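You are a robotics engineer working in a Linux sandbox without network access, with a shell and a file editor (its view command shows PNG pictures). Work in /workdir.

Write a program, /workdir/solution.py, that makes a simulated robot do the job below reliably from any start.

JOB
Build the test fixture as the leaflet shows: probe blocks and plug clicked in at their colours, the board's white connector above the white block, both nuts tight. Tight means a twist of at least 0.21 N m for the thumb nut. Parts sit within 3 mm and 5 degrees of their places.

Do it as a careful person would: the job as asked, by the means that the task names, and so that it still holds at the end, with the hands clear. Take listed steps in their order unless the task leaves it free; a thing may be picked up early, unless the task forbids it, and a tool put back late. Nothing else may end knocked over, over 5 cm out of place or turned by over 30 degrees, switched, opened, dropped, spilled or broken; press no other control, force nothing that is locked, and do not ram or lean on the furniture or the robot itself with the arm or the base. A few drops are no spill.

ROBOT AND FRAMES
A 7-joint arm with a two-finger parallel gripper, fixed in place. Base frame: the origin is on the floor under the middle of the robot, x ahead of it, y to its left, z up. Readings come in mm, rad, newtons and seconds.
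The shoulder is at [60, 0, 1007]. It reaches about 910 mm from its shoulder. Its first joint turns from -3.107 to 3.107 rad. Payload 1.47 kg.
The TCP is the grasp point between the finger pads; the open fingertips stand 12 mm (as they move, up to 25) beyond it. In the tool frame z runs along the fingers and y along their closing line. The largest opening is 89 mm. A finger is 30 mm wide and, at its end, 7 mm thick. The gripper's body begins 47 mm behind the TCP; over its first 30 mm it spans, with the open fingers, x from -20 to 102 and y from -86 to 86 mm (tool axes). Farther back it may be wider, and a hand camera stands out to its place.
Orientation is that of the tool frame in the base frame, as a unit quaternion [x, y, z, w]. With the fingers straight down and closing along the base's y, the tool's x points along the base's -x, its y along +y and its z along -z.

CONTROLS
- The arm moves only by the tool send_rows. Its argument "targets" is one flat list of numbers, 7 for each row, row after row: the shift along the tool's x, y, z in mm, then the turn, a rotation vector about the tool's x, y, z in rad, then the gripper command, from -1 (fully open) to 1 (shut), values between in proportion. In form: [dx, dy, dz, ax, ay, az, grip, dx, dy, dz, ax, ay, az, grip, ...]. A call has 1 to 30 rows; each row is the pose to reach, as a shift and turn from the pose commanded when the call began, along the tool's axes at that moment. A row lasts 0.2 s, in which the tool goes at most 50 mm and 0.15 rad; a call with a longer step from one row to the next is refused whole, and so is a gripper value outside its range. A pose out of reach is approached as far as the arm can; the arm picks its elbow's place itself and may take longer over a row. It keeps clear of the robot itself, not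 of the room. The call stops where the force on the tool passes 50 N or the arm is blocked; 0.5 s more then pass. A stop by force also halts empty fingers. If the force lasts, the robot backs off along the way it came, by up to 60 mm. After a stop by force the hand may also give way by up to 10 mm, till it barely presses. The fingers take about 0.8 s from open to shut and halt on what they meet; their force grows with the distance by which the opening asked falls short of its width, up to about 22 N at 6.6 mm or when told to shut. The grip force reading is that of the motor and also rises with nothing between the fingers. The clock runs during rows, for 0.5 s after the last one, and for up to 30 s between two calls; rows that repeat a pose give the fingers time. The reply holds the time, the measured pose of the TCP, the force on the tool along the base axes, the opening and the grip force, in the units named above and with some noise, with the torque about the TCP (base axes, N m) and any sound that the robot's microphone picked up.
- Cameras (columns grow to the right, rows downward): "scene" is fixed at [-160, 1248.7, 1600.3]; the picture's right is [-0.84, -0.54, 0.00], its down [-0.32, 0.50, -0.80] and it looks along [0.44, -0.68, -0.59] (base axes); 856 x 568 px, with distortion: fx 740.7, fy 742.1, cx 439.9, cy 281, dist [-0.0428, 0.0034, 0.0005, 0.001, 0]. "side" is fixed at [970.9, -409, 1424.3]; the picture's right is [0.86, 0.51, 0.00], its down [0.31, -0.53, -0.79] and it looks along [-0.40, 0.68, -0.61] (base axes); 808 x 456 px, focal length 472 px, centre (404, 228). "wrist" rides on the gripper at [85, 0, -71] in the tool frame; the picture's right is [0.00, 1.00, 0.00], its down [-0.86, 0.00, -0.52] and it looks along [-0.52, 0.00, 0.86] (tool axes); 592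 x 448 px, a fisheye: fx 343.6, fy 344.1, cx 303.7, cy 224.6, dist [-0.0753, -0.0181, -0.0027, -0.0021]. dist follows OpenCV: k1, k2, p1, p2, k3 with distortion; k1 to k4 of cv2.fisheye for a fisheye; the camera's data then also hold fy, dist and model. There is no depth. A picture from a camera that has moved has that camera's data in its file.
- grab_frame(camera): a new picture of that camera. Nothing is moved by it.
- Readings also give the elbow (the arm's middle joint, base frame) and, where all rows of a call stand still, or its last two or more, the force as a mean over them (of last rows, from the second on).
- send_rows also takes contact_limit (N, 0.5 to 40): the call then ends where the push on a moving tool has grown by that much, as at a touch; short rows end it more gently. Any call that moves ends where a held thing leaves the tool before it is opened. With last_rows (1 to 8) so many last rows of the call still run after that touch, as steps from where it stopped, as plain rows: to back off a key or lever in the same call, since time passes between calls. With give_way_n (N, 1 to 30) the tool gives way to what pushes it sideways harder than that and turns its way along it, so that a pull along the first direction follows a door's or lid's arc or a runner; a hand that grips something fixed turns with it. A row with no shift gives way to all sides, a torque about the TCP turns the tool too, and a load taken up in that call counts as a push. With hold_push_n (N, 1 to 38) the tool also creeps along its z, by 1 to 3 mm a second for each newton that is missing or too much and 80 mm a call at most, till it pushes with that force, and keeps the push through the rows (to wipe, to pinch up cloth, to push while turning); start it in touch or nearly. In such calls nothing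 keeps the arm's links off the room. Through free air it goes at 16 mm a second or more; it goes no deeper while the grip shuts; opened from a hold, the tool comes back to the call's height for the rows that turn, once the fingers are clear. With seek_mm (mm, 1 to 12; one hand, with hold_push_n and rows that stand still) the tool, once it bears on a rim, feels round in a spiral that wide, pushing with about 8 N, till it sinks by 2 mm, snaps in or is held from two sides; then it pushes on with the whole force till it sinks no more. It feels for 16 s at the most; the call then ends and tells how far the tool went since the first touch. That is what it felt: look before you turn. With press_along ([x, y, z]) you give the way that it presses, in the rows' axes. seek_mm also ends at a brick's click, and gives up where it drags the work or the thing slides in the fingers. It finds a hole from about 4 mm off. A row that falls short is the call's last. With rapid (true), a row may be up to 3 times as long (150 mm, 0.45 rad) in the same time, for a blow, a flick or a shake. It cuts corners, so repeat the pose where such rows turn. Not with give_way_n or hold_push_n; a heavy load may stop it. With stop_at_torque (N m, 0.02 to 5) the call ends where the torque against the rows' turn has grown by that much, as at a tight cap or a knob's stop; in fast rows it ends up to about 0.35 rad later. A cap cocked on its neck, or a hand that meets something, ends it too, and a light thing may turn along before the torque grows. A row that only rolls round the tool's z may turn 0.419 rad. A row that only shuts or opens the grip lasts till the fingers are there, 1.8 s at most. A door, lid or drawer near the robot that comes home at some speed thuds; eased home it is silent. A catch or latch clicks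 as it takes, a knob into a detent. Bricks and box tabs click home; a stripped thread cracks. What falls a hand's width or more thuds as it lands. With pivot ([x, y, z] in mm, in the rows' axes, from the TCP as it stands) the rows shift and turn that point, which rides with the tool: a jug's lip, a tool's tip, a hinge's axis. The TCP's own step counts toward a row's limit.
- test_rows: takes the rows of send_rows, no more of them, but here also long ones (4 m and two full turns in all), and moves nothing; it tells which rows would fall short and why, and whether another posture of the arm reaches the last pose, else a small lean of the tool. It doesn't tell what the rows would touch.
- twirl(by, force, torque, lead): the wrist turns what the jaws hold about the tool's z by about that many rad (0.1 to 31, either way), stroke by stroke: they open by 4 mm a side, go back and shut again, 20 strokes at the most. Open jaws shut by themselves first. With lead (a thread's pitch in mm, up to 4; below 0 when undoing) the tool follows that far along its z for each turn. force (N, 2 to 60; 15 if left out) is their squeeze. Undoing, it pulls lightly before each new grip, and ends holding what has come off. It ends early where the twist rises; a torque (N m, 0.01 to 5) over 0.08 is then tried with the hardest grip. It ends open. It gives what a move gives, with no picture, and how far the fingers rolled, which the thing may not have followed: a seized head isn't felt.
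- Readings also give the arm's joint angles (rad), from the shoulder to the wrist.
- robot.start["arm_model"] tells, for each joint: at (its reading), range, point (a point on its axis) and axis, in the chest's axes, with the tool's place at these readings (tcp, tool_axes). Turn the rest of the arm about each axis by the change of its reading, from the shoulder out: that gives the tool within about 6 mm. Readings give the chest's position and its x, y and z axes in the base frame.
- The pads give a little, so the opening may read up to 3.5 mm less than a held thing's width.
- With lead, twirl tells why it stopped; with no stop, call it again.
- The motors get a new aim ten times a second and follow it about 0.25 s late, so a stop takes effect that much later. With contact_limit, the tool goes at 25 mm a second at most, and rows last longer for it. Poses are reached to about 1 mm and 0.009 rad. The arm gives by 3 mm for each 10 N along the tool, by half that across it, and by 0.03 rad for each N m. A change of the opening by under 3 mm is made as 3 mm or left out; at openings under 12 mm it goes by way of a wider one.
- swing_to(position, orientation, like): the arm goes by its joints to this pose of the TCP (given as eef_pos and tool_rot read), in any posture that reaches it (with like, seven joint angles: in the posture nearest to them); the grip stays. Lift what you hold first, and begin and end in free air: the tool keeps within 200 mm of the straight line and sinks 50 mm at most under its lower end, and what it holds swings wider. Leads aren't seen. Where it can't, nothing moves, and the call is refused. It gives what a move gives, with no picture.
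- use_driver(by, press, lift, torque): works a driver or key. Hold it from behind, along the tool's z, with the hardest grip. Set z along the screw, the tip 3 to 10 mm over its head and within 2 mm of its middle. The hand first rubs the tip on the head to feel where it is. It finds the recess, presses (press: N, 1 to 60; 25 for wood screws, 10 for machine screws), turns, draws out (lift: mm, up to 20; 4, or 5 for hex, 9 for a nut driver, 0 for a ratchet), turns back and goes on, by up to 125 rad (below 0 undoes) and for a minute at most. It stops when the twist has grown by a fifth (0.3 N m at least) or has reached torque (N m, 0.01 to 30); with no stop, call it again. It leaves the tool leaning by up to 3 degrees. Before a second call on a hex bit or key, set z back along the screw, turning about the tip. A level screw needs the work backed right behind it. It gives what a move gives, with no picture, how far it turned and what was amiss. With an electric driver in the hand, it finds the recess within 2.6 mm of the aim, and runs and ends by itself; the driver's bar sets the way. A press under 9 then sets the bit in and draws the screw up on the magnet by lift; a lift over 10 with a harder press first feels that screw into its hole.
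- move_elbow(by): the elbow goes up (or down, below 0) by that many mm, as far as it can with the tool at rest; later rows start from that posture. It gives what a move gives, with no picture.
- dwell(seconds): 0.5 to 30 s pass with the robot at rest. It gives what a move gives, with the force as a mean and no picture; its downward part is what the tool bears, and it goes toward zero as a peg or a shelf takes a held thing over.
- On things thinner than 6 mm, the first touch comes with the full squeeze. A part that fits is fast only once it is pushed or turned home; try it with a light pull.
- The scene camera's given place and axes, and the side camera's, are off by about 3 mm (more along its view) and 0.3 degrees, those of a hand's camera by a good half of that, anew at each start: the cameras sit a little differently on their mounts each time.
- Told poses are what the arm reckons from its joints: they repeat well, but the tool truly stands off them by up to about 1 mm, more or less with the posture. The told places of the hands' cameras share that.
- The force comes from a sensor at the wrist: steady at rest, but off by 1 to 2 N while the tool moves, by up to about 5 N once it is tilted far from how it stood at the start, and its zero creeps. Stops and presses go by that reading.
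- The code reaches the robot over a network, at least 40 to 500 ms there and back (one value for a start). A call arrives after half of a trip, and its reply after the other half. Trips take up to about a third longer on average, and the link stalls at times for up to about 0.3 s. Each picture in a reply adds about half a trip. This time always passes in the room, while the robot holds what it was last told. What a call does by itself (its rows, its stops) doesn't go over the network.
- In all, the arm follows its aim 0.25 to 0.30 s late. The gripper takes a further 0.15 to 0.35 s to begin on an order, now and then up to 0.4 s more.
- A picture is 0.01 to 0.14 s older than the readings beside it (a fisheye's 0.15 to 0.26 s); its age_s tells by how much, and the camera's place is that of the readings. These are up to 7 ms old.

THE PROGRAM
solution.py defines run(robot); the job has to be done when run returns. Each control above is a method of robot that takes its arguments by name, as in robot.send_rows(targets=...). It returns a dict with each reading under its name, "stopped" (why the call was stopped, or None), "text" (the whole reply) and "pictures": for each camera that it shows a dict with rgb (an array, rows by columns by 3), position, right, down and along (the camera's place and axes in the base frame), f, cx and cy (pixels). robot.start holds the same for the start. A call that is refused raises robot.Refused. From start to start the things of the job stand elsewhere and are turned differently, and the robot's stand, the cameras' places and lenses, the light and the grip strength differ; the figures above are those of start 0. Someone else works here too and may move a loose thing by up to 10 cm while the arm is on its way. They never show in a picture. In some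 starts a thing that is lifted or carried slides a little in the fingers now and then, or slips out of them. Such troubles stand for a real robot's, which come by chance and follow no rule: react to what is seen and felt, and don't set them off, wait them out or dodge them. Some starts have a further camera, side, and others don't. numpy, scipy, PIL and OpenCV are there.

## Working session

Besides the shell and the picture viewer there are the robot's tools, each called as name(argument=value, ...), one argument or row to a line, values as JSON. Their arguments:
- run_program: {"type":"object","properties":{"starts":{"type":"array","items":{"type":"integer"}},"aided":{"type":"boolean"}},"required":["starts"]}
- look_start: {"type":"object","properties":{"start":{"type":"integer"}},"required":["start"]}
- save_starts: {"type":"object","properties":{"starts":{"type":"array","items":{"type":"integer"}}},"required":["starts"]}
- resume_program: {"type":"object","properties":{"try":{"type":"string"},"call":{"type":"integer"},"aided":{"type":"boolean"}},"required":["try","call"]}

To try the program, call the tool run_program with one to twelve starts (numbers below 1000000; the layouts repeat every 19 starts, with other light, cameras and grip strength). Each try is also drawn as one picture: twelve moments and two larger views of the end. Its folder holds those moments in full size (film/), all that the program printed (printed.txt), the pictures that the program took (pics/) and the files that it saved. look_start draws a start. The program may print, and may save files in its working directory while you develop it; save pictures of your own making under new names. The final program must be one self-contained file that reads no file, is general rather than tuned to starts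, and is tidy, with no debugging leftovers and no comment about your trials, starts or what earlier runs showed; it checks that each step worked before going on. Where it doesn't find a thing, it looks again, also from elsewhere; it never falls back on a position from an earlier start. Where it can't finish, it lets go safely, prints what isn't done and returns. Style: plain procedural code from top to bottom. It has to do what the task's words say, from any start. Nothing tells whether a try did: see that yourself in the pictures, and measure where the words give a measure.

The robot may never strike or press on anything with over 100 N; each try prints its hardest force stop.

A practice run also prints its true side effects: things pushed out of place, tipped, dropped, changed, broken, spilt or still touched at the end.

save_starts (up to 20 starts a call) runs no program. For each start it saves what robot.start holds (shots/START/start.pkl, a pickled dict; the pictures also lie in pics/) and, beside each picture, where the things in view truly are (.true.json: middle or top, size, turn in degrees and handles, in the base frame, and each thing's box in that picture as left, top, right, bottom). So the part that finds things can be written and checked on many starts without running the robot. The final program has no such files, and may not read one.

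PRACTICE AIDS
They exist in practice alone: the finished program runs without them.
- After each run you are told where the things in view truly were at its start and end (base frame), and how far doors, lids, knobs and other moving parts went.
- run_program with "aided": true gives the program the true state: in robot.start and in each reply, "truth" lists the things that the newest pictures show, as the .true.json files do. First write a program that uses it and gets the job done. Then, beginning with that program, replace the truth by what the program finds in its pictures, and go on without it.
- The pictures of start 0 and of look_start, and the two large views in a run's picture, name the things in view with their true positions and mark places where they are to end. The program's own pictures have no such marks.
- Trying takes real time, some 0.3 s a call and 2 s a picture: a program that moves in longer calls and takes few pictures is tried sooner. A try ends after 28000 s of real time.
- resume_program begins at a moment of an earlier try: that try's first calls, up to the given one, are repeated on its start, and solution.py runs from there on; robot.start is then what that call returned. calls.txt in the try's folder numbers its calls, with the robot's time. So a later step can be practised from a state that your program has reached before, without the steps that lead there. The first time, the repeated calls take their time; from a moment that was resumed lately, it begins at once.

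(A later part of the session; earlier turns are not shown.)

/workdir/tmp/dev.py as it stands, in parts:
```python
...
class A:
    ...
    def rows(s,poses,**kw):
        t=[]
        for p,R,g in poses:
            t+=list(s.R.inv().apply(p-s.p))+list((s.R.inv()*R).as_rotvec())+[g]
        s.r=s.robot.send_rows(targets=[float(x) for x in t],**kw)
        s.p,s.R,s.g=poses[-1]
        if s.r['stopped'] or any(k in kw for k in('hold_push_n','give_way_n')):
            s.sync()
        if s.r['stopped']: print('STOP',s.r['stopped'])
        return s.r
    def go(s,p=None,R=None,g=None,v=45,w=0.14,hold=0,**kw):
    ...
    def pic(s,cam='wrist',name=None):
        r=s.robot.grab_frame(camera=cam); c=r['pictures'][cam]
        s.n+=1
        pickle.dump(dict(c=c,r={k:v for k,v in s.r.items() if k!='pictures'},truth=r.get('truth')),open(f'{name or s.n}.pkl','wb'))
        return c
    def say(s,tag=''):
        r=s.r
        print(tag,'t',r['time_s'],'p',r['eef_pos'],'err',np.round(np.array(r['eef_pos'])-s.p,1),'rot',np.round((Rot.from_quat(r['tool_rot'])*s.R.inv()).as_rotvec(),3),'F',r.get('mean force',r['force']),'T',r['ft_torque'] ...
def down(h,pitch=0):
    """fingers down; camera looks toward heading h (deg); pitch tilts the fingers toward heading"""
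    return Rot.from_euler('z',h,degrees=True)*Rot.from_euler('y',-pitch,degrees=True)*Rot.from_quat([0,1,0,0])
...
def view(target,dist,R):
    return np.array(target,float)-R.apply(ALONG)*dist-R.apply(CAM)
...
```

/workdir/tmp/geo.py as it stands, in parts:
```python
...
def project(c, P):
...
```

View /workdir/tmp/l008.png

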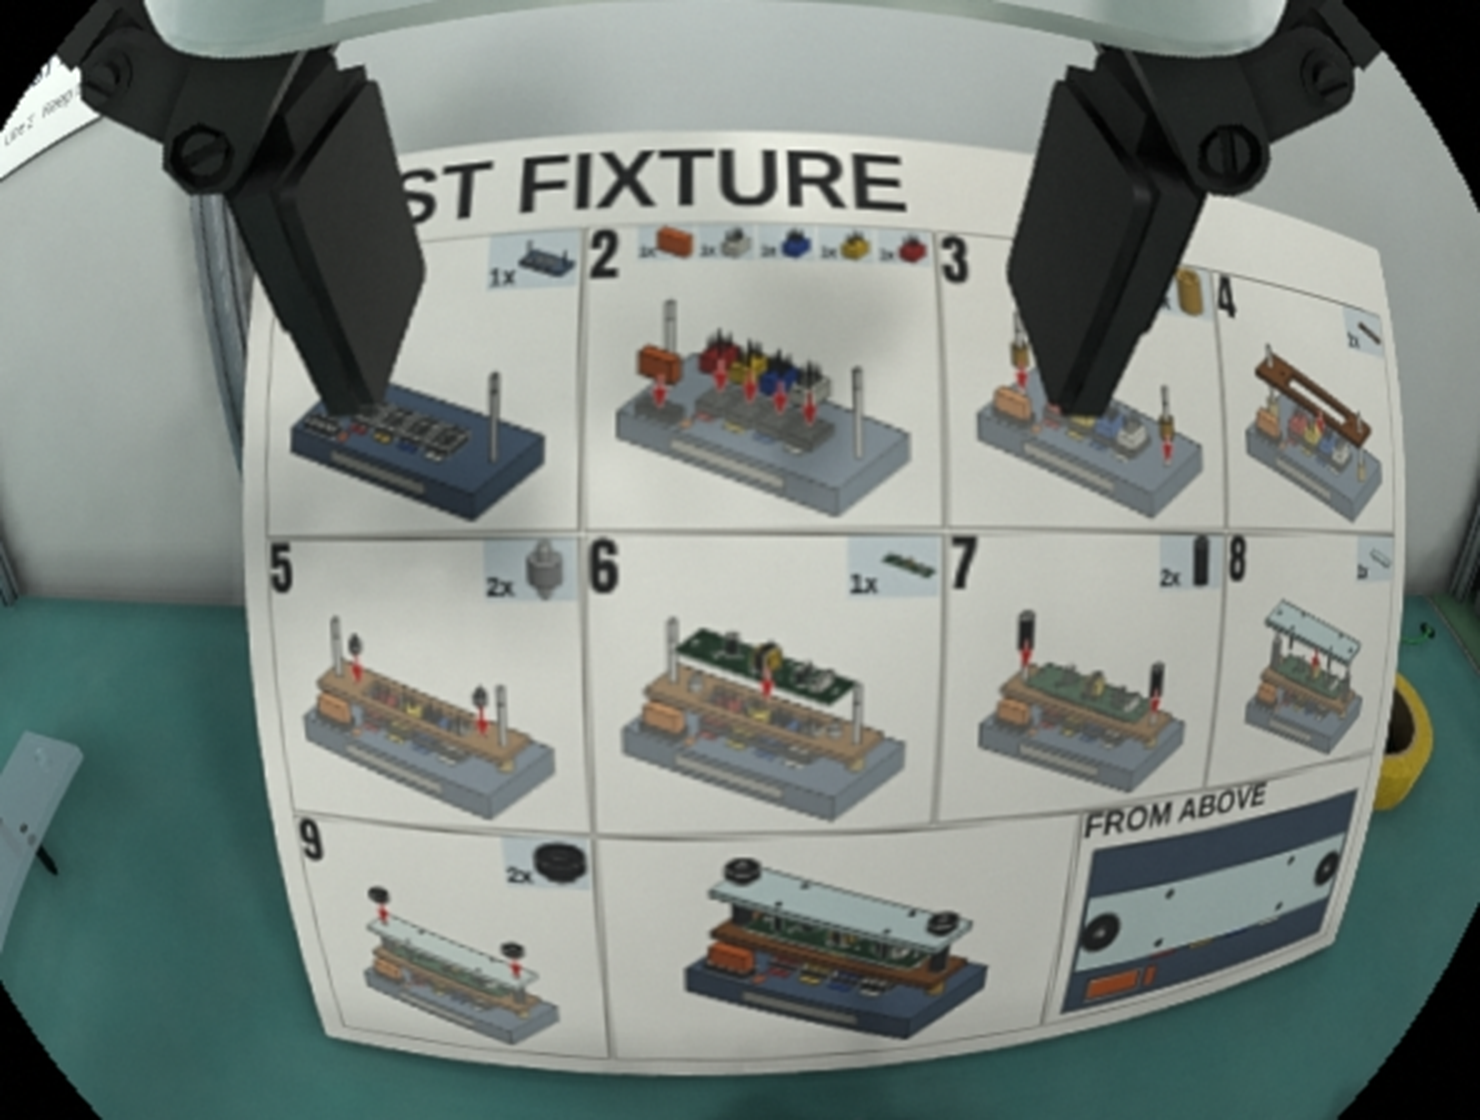

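View /workdir/tmp/l015.png

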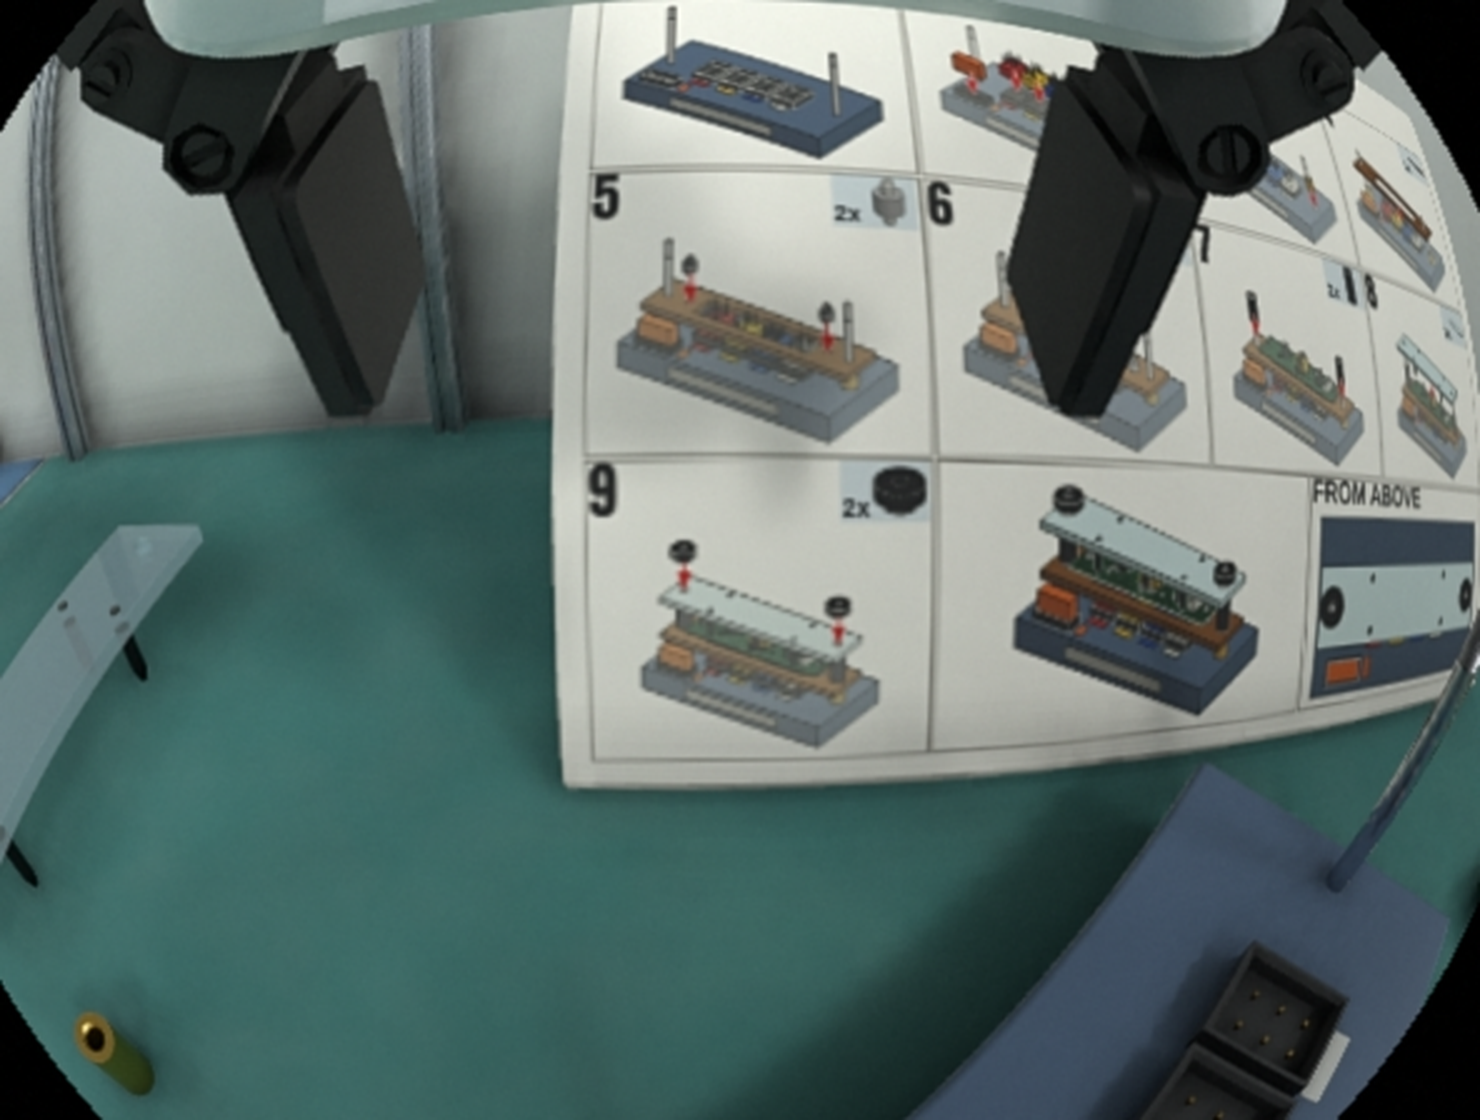

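```bash
cd /workdir; python3 - <<'E'
import re
s=open('tmp/dev.py').read()
s=s.replace("""        if s.r['stopped'] or any(""","""        if s.r['stopped'] or np.linalg.norm(np.array(s.r['eef_pos'])-s.p)>8 or any(""")
open('tmp/dev.py','w').write(s)
E
cat > solution.py <<'E'
import sys; sys.path.insert(0,'/workdir/tmp')
from dev import *
def run(robot):
    a=A(robot)
    def shot(name,t,d,h,pitch):
        R=down(h,pitch); p=view(t,d,R)
        if np.linalg.norm(p-a.p)>60 or (a.R.inv()*R).magnitude()>0.3:
            a.go([a.p[0],a.p[1],max(a.p[2],930)]); a.go([p[0],p[1],max(p[2],930)],R)
        a.go(p,R,hold=2); a.say(name); a.pic(name=name)
    shot('base_top',[585,359,770],250,87,-31)
    shot('base_top2',[585,359,770],250,-3,-31)
    shot('base_obl',[585,359,770],260,87,10)
    shot('base_sock',[580,359,775],140,87,-31)
    shot('base_plug',[500,320,775],150,87,-20)
    shot('post',[478,364,850],140,20,10)
    shot('carrier',[754,79,760],220,45,-15)
    shot('board',[800,178,760],170,45,0)
    shot('nut',[668,-34,750],125,45,0)
    shot('plug',[546,116,755],130,45,0)
    shot('plug2',[546,116,755],130,110,10)
    shot('yellow',[416,263,760],135,45,0)
    shot('yellow2',[416,263,760],135,45,-25)
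    shot('pin',[369,433,752],125,45,10)
    shot('brass',[423,554,752],125,45,0)
    shot('black',[235,506,765],135,45,0)
    shot('clear',[436,699,774],220,90,-10)
    shot('clear2',[436,699,774],220,45,0)
    shot('strip',[330,540,745],230,45,-20)
E
```

```text
(no output)
```

run_program(
  starts=[0],
)

```text
start 0: the program ran to its end; ended at 90 s after 76 calls; force stops 0; side effects: none; picture: runs/004_start0/film.png
truly, at the start (base frame, mm): fixture base middle [585.0, 359.0, 805.0], turned -3.0 degrees; brown carrier plate middle [754.0, 79.0, 756.0], turned -45.0 degrees; sample board middle [800.0, 178.0, 764.0], turned -45.0 degrees; clear pressure plate middle [436.0, 699.0, 757.0], turned -136.0 degrees; short brass spacer middle [423.0, 554.0, 751.0], turned 25.0 degrees; long black spacer middle [235.0, 506.0, 760.0], turned 98.0 degrees; locating pin middle [369.0, 433.0, 752.0], turned -165.0 degrees; short brass spacer middle [153.0, 478.0, 751.0], turned 83.0 degrees; long black spacer middle [385.0, 233.0, 760.0], turned -157.0 degrees; locating pin middle [303.0, 312.0, 752.0], turned -114.0 degrees; red probe block middle [279.0, 437.0, 759.0], turned -142.0 degrees; yellow probe block middle [416.0, 263.0, 759.0], turned -144.0 degrees; blue probe block middle [243.0, 670.0, 759.0], turned -94.0 degrees; white probe block middle [320.0, 366.0, 759.0], turned 4.0 degrees; orange coding plug middle [546.0, 116.0, 753.0], turned 38.0 degrees; thumb nut middle [668.0, -34.0, 748.0], turned -138.0 degrees
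truly, at the end (base frame, mm): fixture base middle [585.0, 359.0, 805.0], turned -3.0 degrees; brown carrier plate middle [754.0, 79.0, 756.0], turned -45.0 degrees; sample board middle [800.0, 178.0, 764.0], turned -45.0 degrees; clear pressure plate middle [436.0, 699.0, 757.0], turned -136.0 degrees; short brass spacer middle [423.0, 554.0, 751.0], turned 25.0 degrees; long black spacer middle [235.0, 506.0, 760.0], turned 98.0 degrees; locating pin middle [369.0, 433.0, 752.0], turned -165.0 degrees; short brass spacer middle [153.0, 478.0, 751.0], turned 83.0 degrees; long black spacer middle [385.0, 233.0, 760.0], turned -157.0 degrees; locating pin middle [303.0, 312.0, 752.0], turned -114.0 degrees; red probe block middle [279.0, 437.0, 759.0], turned -142.0 degrees; yellow probe block middle [416.0, 263.0, 759.0], turned -144.0 degrees; blue probe block middle [243.0, 670.0, 759.0], turned -94.0 degrees; white probe block middle [320.0, 366.0, 759.0], turned 4.0 degrees; orange coding plug middle [546.0, 116.0, 753.0], turned 38.0 degrees; thumb nut middle [668.0, -34.0, 748.0], turned -138.0 degrees
5] F [0.18, -0.03, -0.2] T [0.02, 0.01, 0.0] w 88.8 0.0 q [1.913, 1.07, -1.573, 1.906, 1.159, 1.243, 2.815] 
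carrier t 30.7 p [710.4, 124.1, 925.3] err [0. 0. 0.] rot [0. 0. 0.] F [0.2, -0.1, 0.4] T [0.02, 0.01, -0.01] w 88.8 0.1 q [0.396, 1.189, -0.918, 0.41, 0.716, 1.826, 2.468] 
board t 34.1 p [715.1, 128.5, 921.9] err [0. 0. 0.] rot [0. 0. 0.] F [0.2, 0.0, 0.3] T [0.0, 0.02, -0.01] w 88.8 0.0 q [0.365, 1.189, -0.768, 0.379, 0.592, 1.798, 2.498] 
nut t 40.4 p [683.2, -19.2, 785.6] err [ 0.8  0.4 -0.4] rot [0.003 0.003 0.003] F [0.3, -0.02, 0.03] T [0.04, 0.04, 0.0] w 88.8 0.0 q [0.318, 0.789, -0.456, 1.515, 0.401, 0.934, 2.089] 
plug t 45.3 p [558.6, 128.2, 795.6] err [ 0.  -0.4  0.3] rot [0.003 0.003 0.003] F [0.8, 0.16, -0.39] T [0.0, 0.05, -0.01] w 88.8 0.0 q [0.691, 0.44, -0.461, 2.047, 0.295, 0.719, 2.398] 
plug2 t 50.9 p [542.3, 125.6, 798.1] err [-0.1 -0.3  0.3] rot [0.008 0.001 0.   ] F [0.73, -0.19, -0.68] T [0.07, 0.04, 0.01] w 88.8 0.0 q [0.565, 0.393, -0.386, 2.082, 0.471, 0.777, 1.072] 
yellow t 57.2 p [426.9, 273.6, 805.6] err [ 0.1 -0.2  1. ] rot [ 0.005 -0.002  0.   ] F [0.62, 0.11, -0.17] T [0.0, 0.03, 0.0] w 88.8 0.0 q [0.84, 0.223, -0.199, 2.286, 0.079, 0.634, 2.937] 
yellow2 t 61.9 p [438.5, 286.0, 794.9] err [-0.6 -0.1  0.9] rot [0.004 0.002 0.004] F [0.36, 0.36, 0.27] T [0.01, -0.01, 0.0] w 88.8 0.0 q [0.869, 0.588, -0.236, 1.735, 0.075, 1.265, 2.957] 
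pin t 67.3 p [378.6, 442.1, 792.7] err [-0.2 -0.7  1.7] rot [ 0.    -0.003  0.003] F [0.39, 0.25, -0.43] T [0.0, 0.05, 0.0] w 88.8 0.0 q [1.714, 0.569, -0.777, 2.072, 0.67, 0.564, 2.85] 
brass t 72.5 p [437.1, 568.2, 789.5] err [-0.3 -0.2  1.5] rot [0.002 0.001 0.002] F [0.33, 0.13, -0.24] T [-0.02, 0.04, 0.0] w 88.8 0.1 q [1.449, 1.157, -0.901, 1.082, 0.859, 1.253, 2.986] 
black t 79.0 p [244.9, 516.3, 812.1] err [-0.9 -0.5  2.5] rot [0.002 0.001 0.   ] F [0.19, 0.14, -0.11] T [0.0, 0.01, 0.0] w 88.8 0.0 q [2.199, 0.927, -1.206, 1.834, 0.979, 1.124, 2.979] 
clear t 83.1 p [350.3, 611.4, 931.6] err [0. 0. 0.] rot [0. 0. 0.] F [0.0, 0.1, 0.2] T [-0.02, 0.0, 0.0] w 88.8 0.1 q [1.306, 1.183, -0.934, 0.407, 0.813, 1.785, 2.892] 
clear2 t 86.0 p [351.6, 612.1, 930.6] err [0. 0. 0.] rot [0. 0. 0.] F [0.0, 0.0, 0.2] T [0.0, 0.01, -0.01] w 88.8 0.0 q [1.274, 1.203, -0.915, 0.347, 0.812, 1.798, 2.927] 
strip t 90.1 p [336.8, 547.5, 873.8] err [-1.1 -0.4 -1.1] rot [ 0.005 -0.001  0.006] F [-0.3, 0.02, 0.78] T [0.01, -0.01, -0.01] w 88.8 0.1 q [1.47, 1.442, -1.782, 0.749, 1.611, 2.154, 3.056]
```

```bash
cd /workdir; cat > tmp/pm.py <<'E'
import sys,pickle
from PIL import Image, ImageDraw
d=sys.argv[1]; cols=int(sys.argv[2]); sc=float(sys.argv[3]); fs=sys.argv[4:]
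ims=[]
for f in fs:
    crop=None
    if ':' in f: f,c=f.split(':'); crop=[int(x) for x in c.split(',')]
    i=Image.fromarray(pickle.load(open(f'{d}/{f}.pkl','rb'))['c']['rgb'])
    if crop: i=i.crop(crop)
    i=i.resize((int(i.width*sc),int(i.height*sc)),Image.LANCZOS); ImageDraw.Draw(i).text((3,3),f,fill=(255,255,0)); ims.append(i)
w=max(i.width for i in ims);h=max(i.height for i in ims)
W=Image.new('RGB',(w*cols,h*((len(ims)+cols-1)//cols)))
for k,i in enumerate(ims): W.paste(i,((k%cols)*w,(k//cols)*h))
W.save('/workdir/tmp/v.png')
E
python3 tmp/pm.py runs/004_start0 3 1.1 base_top base_top2 base_obl base_sock base_plug post; head -8 runs/004_start0/printed.txt; cp tmp/v.png tmp/v2.png;  python3 tmp/pm.py runs/004_start0 3 1.1 carrier board clear strip nut plug
```

```text
base_top t 4.8 p [569.7, 339.2, 941.6] err [0. 0. 0.] rot [0. 0. 0.] F [0.0, 0.2, 1.2] T [0.05, 0.0, 0.0] w 88.8 0.1 q [0.916, 1.253, -1.304, 0.38, 0.798, 2.054, 2.244] 
base_top2 t 7.6 p [569.6, 338.9, 941.6] err [0. 0. 0.] rot [0. 0. 0.] F [0.1, 0.2, 1.1] T [0.05, 0.0, -0.01] w 88.8 0.0 q [0.901, 1.253, -1.283, 0.361, 0.789, 2.059, 2.274] 
base_obl t 11.9 p [581.1, 283.2, 910.9] err [ 0.  -0.9  0.2] rot [-0.003 -0.002 -0.002] F [0.11, -0.09, -0.46] T [0.05, -0.01, 0.0] w 88.8 0.0 q [1.382, 0.885, -1.333, 1.635, 1.058, 1.353, 1.501] 
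base_sock t 15.9 p [581.0, 371.5, 910.4] err [0. 0. 0.] rot [0. 0. 0.] F [0.0, 0.3, 1.2] T [0.04, 0.01, -0.01] w 88.8 0.0 q [0.918, 1.278, -1.173, 0.38, 0.747, 1.922, 2.105] 
base_plug t 20.6 p [500.8, 345.9, 828.9] err [-0.6 -0.7  2.5] rot [ 0.011 -0.005  0.007] F [-0.62, 1.82, 7.51] T [0.1, 0.14, -0.04] w 88.8 0.1 q [1.571, 1.136, -1.269, 1.492, 0.77, 1.422, 1.883] 
post t 25.9 p [480.4, 362.1, 899.6] err [-1.3 -3.3 -0.7] rot [ 0.009 -0.007  0.005] F [0.18, -0.03, -0.2] T [0.02, 0.01, 0.0] w 88.8 0.0 q [1.913, 1.07, -1.573, 1.906, 1.159, 1.243, 2.815] 
carrier t 30.7 p [710.4, 124.1, 925.3] err [0. 0. 0.] rot [0. 0. 0.] F [0.2, -0.1, 0.4] T [0.02, 0.01, -0.01] w 88.8 0.1 q [0.396, 1.189, -0.918, 0.41, 0.716, 1.826, 2.468] 
board t 34.1 p [715.1, 128.5, 921.9] err [0. 0. 0.] rot [0. 0. 0.] F [0.2, 0.0, 0.3] T [0.0, 0.02, -0.01] w 88.8 0.0 q [0.365, 1.189, -0.768, 0.379, 0.592, 1.798, 2.498] 
```

View /workdir/tmp/v2.png

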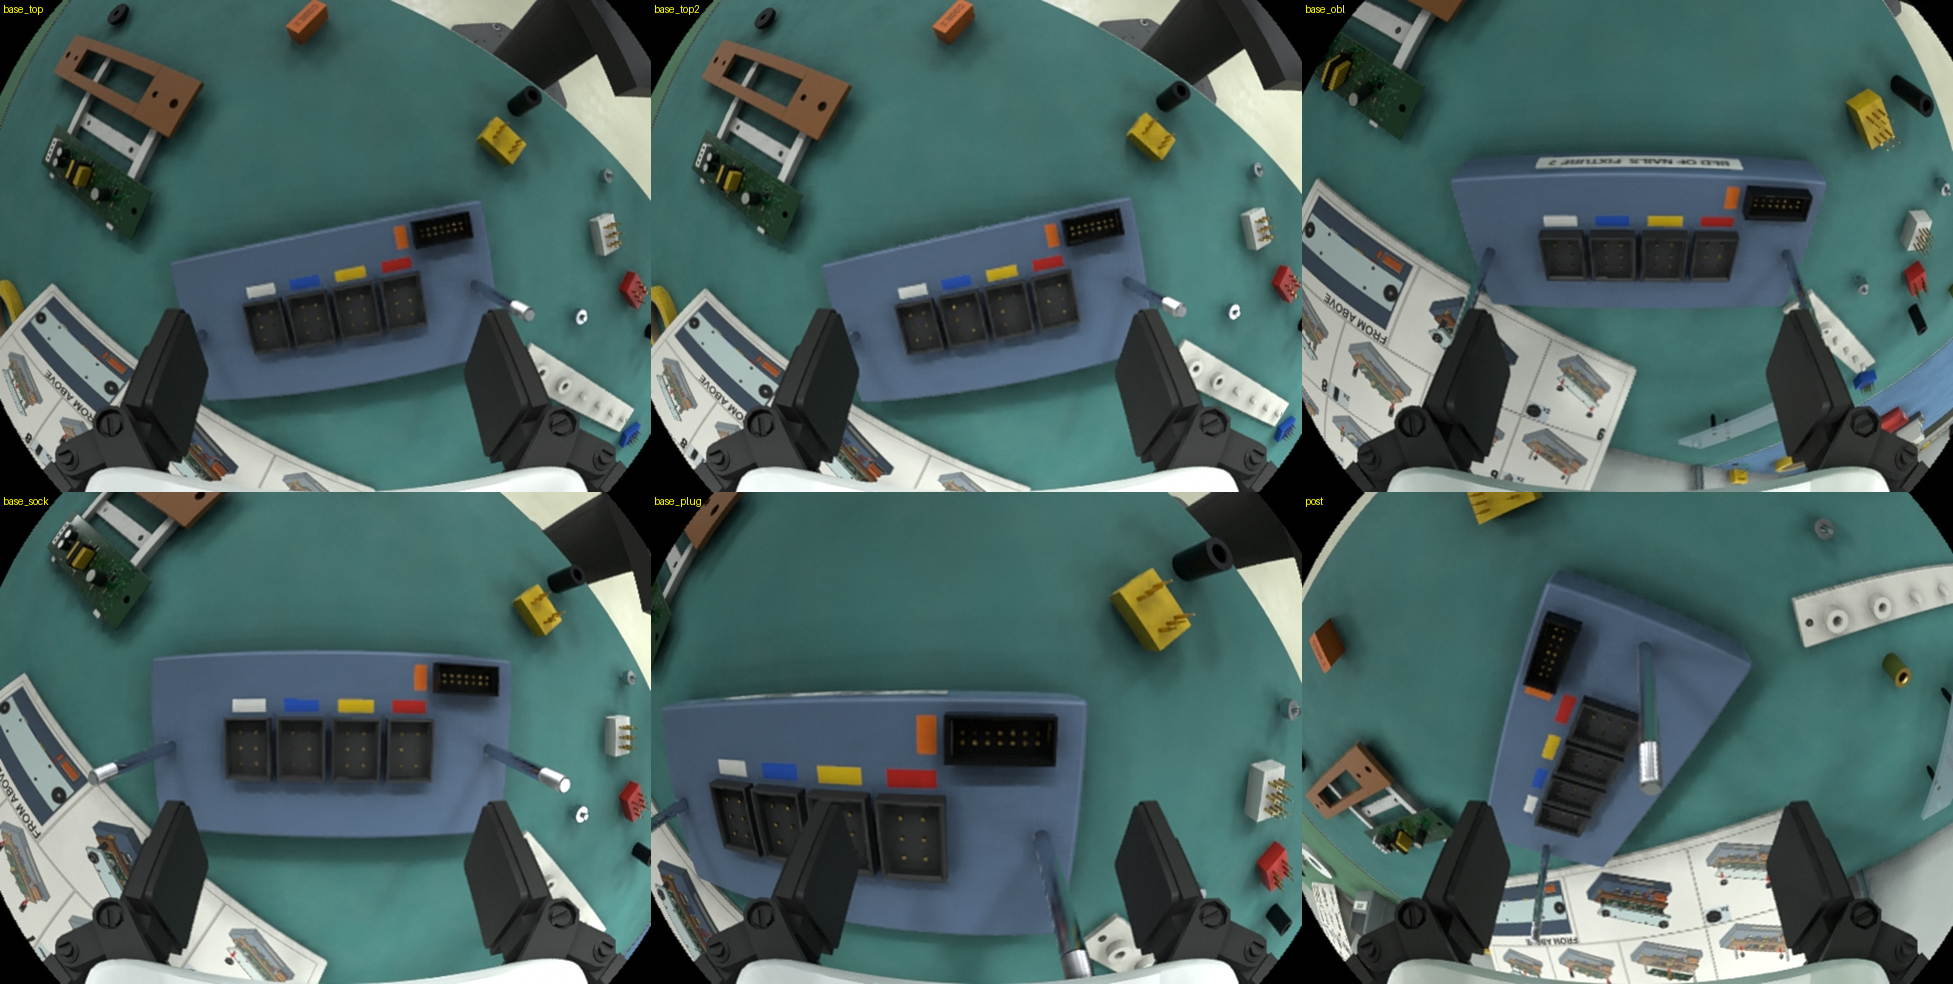

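View /workdir/tmp/v.png

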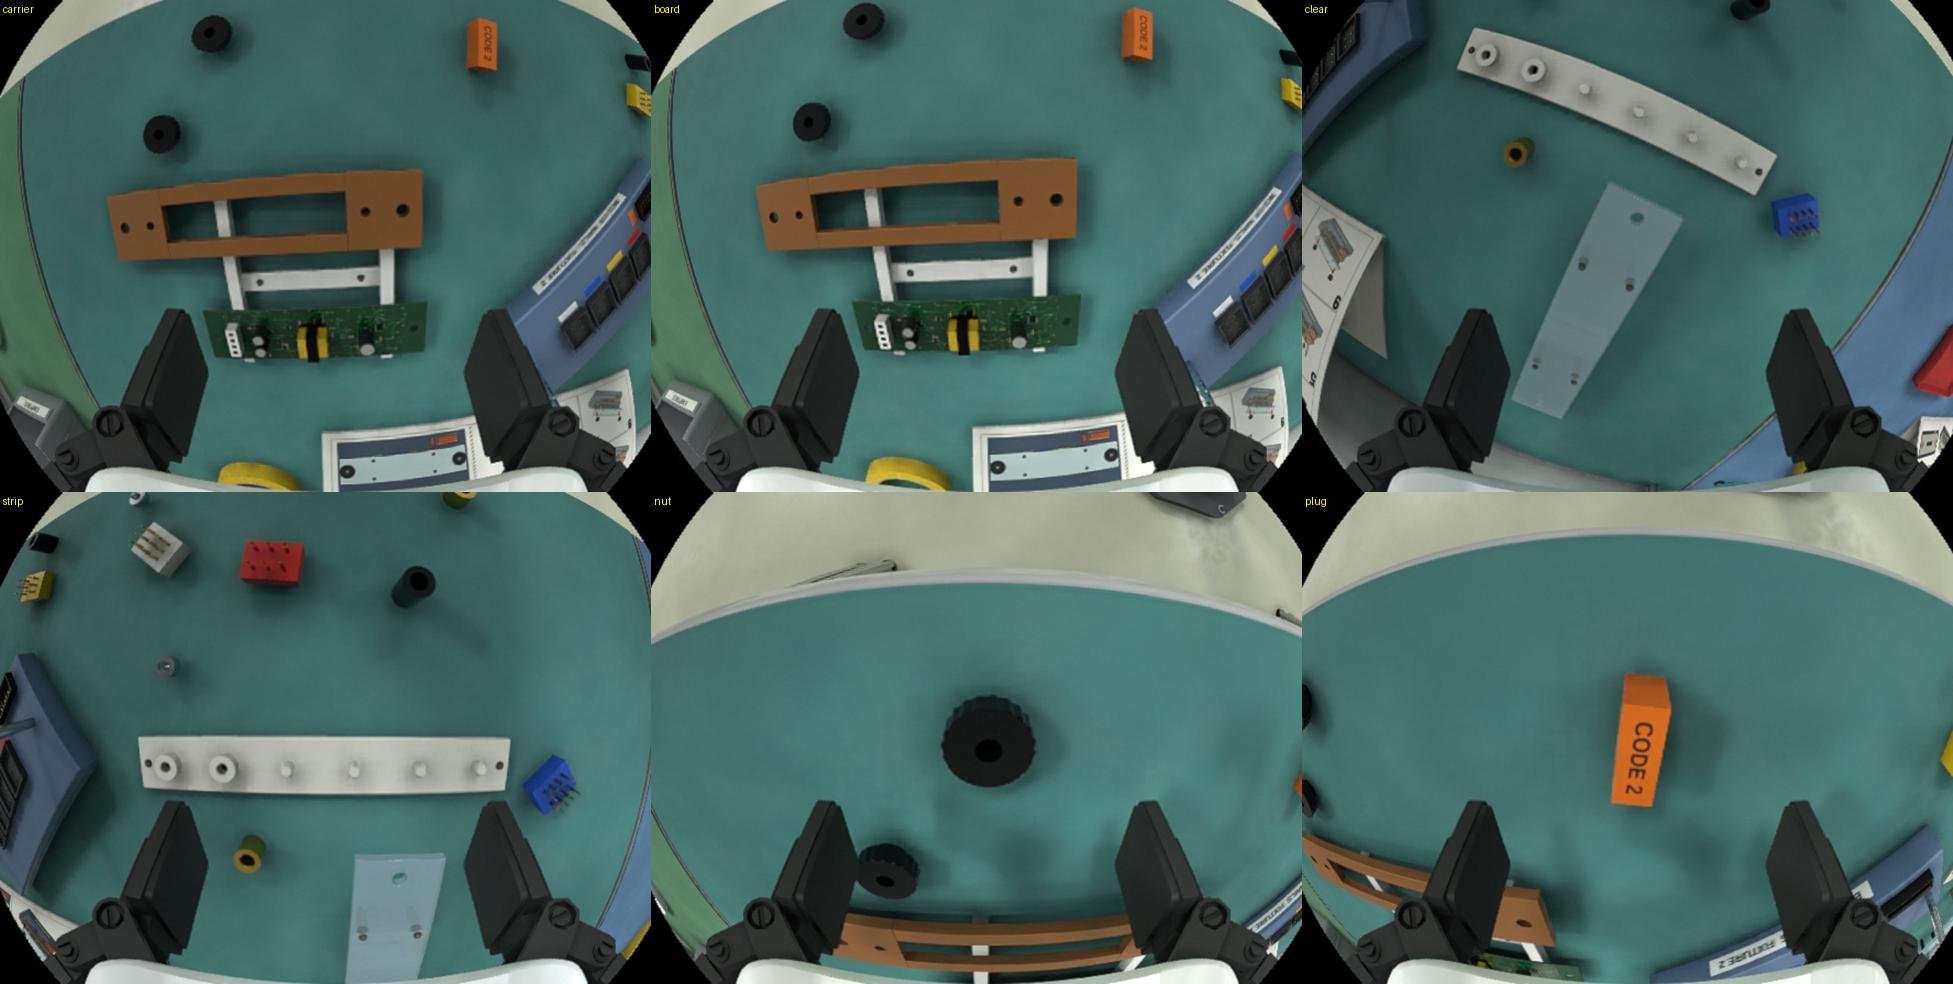

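```bash
cd /workdir; python3 tmp/pm.py runs/004_start0 4 2.6 yellow:210,130,400,320 yellow2:210,130,400,320 pin:210,130,400,320 brass:210,130,400,320 black:210,130,400,320 plug2:210,130,400,320 nut:210,130,400,320 post:220,110,410,300; cat > tmp/ortho.py <<'E'
import sys; sys.path.insert(0,'/workdir/tmp')
from geo import *
def ortho(c,cen,yaw,z,W,H,s=6,grid=10):
    a=np.radians(yaw); ex=np.array([np.cos(a),np.sin(a),0]); ey=np.array([-np.sin(a),np.cos(a),0])
    X,Y=np.meshgrid((np.arange(int(W*s))+.5)/s-W/2,H/2-(np.arange(int(H*s))+.5)/s)
    P=np.array([cen[0],cen[1],z])+X[...,None]*ex+Y[...,None]*ey
    uv=project(c,P).astype(np.float32)
    im=cv2.remap(c['rgb'],uv[...,0],uv[...,1],cv2.INTER_CUBIC)
    if grid:
        for x in np.arange(-(W//2//grid)*grid,W/2,grid):
            for y in np.arange(-(H//2//grid)*grid,H/2,grid):
                cv2.circle(im,(int((x+W/2)*s),int((H/2-y)*s)),1,(255,0,255),-1)
            cv2.putText(im,str(int(x)),(int((x+W/2)*s)-8,10),0,0.33,(255,255,0))
        for y in np.arange(-(H//2//grid)*grid,H/2,grid): cv2.putText(im,str(int(y)),(0,int((H/2-y)*s)+3),0,0.33,(255,255,0))
    return im
def L(f): return pickle.load(open(f,'rb'))['c']
def save(ims,f='/workdir/tmp/v2.png',axis=0): cv2.imwrite(f,np.concatenate(ims,axis)[...,::-1])
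E
python3 -c "
import sys; sys.path.insert(0,'tmp')
from ortho import *
d='runs/004_start0/'
save([ortho(L(d+n+'.pkl'),[585,359],-3,770,270,130,5) for n in ['base_sock','base_obl']])
"
```

```text
(no output)
```

View /workdir/tmp/v.png

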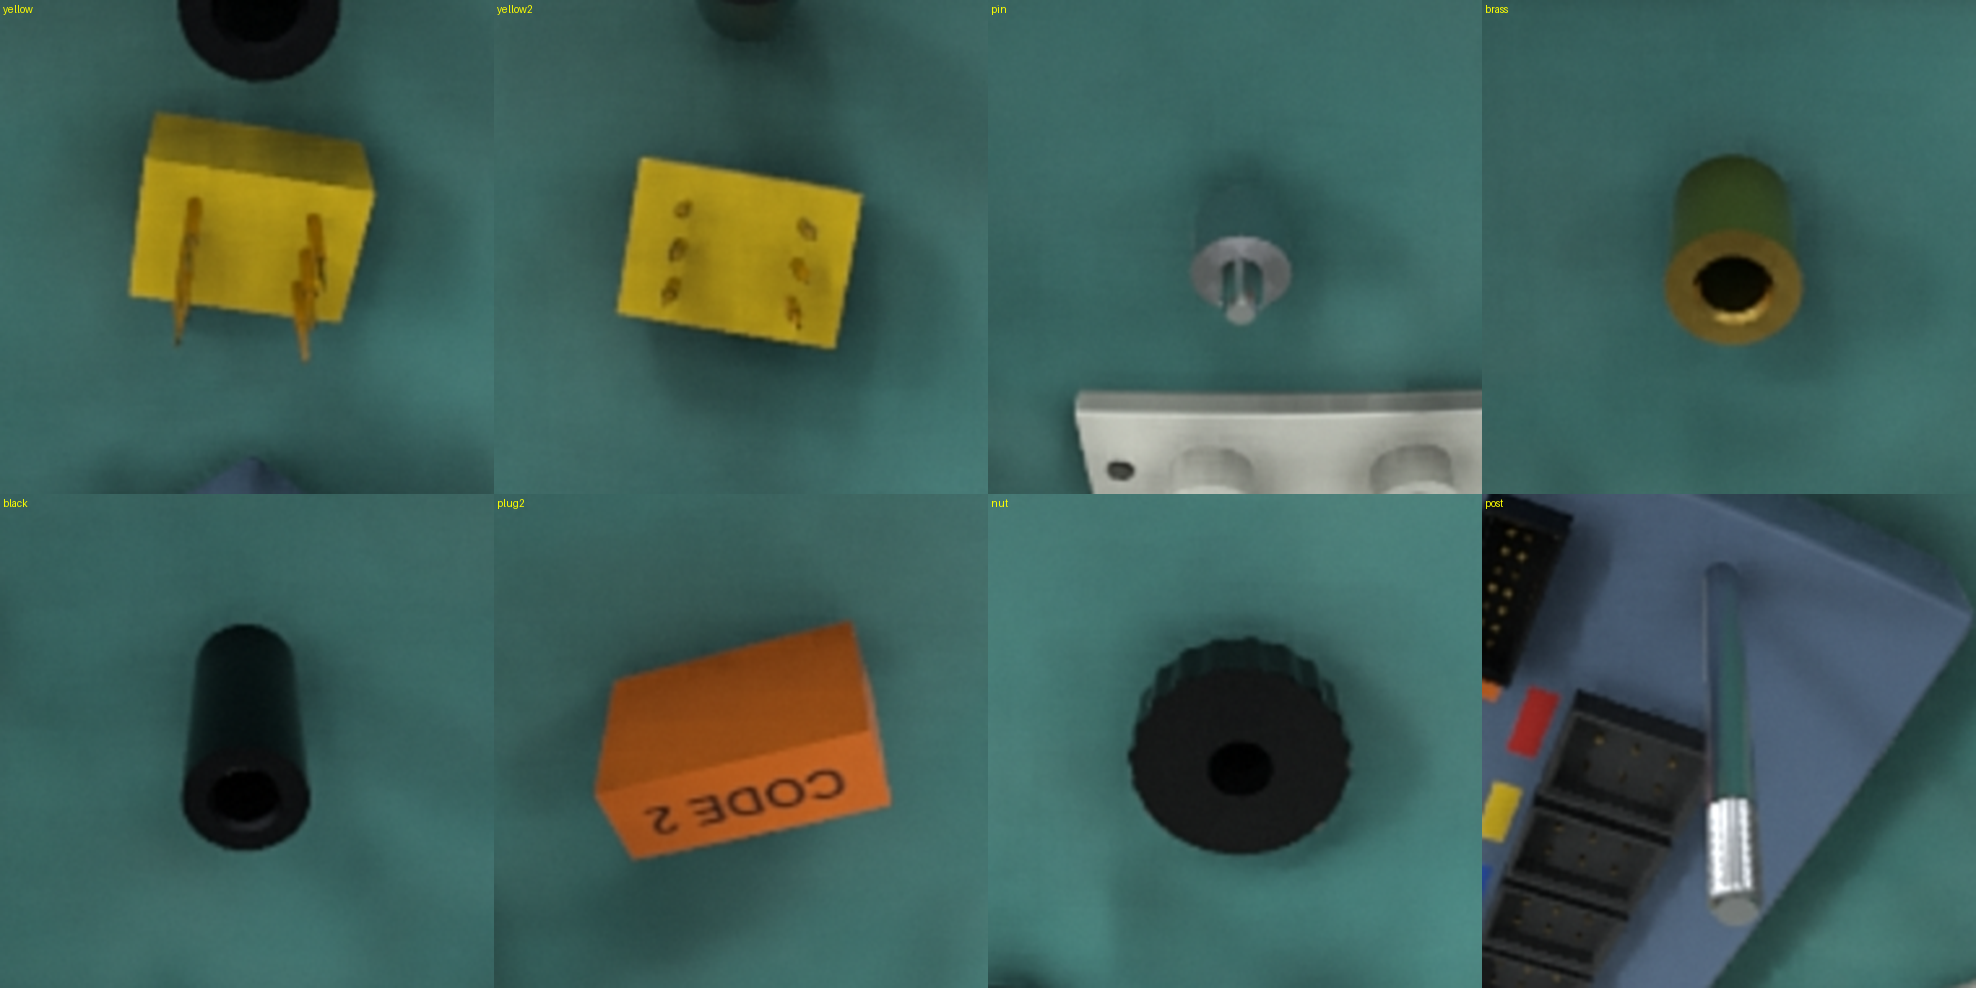

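View /workdir/tmp/v2.png

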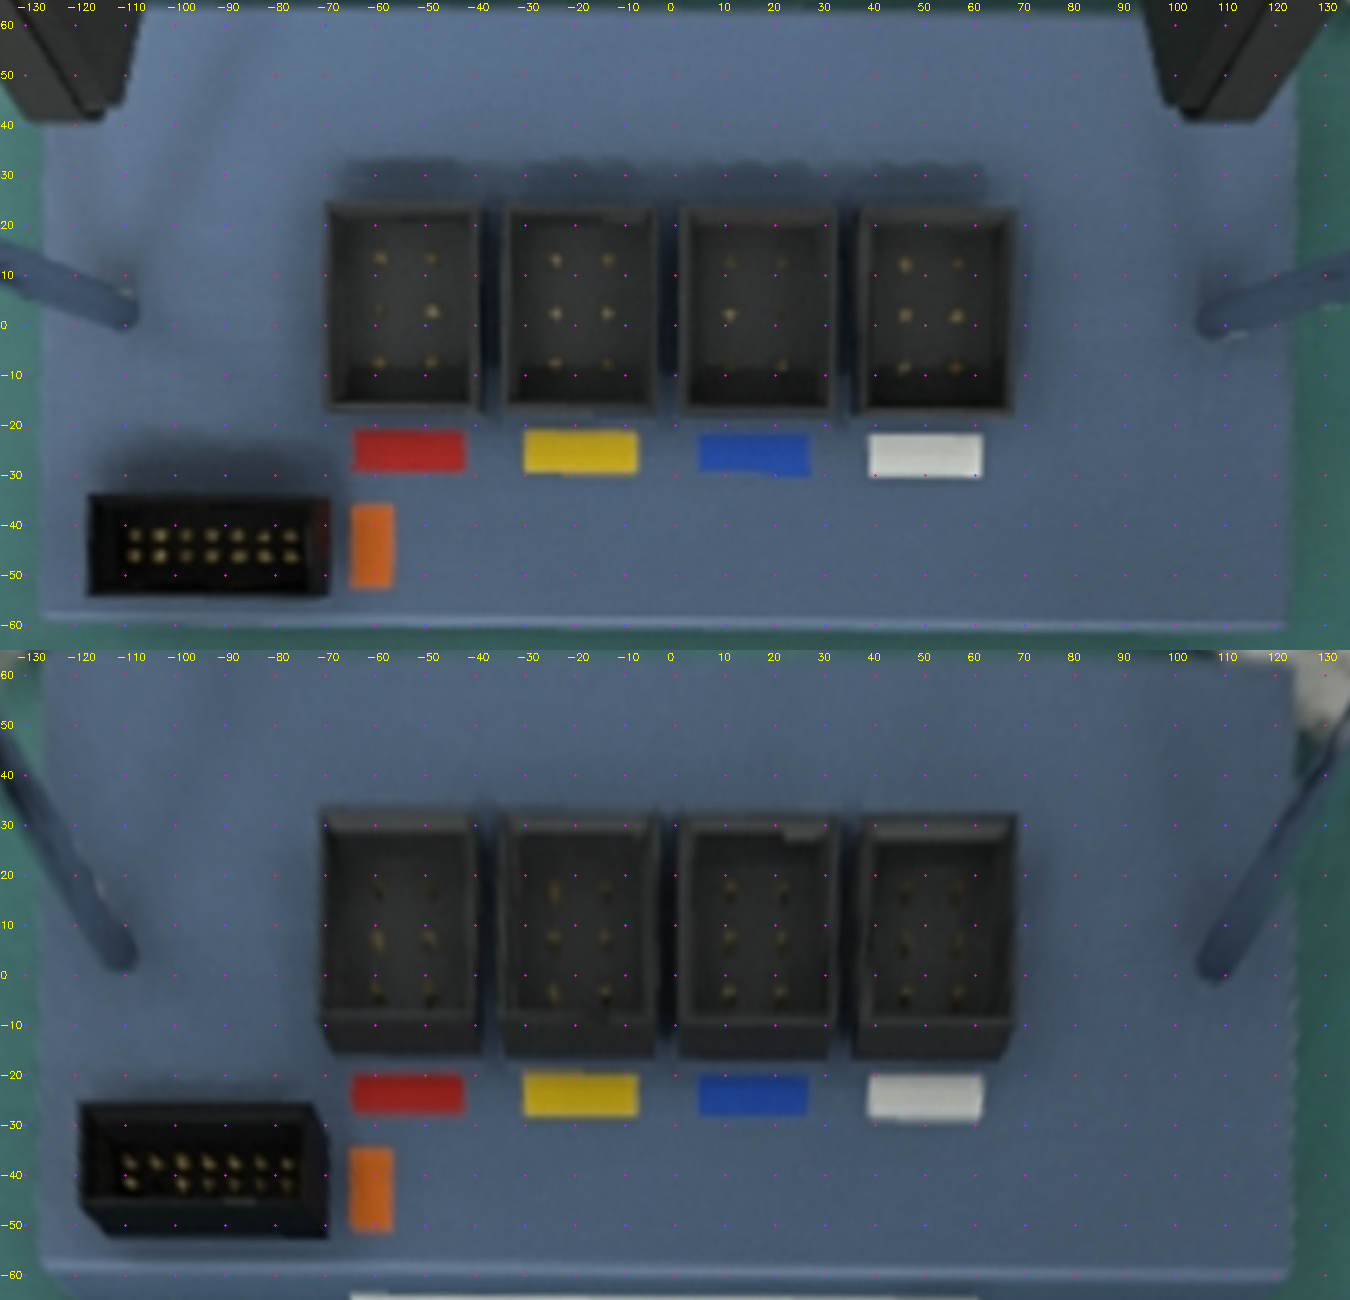

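save_starts(
  starts=[19,20,24,27,38,57],
)

```text
shots/19: start.pkl, pics/000_scene.true.json, pics/000_wrist.true.json, pics/000_side.true.json
shots/20: start.pkl, pics/000_scene.true.json, pics/000_wrist.true.json, pics/000_side.true.json
shots/24: start.pkl, pics/000_scene.true.json, pics/000_wrist.true.json, pics/000_side.true.json
shots/27: start.pkl, pics/000_scene.true.json, pics/000_wrist.true.json, pics/000_side.true.json
shots/38: start.pkl, pics/000_scene.true.json, pics/000_wrist.true.json, pics/000_side.true.json
shots/57: start.pkl, pics/000_scene.true.json, pics/000_wrist.true.json, pics/000_side.true.json
```

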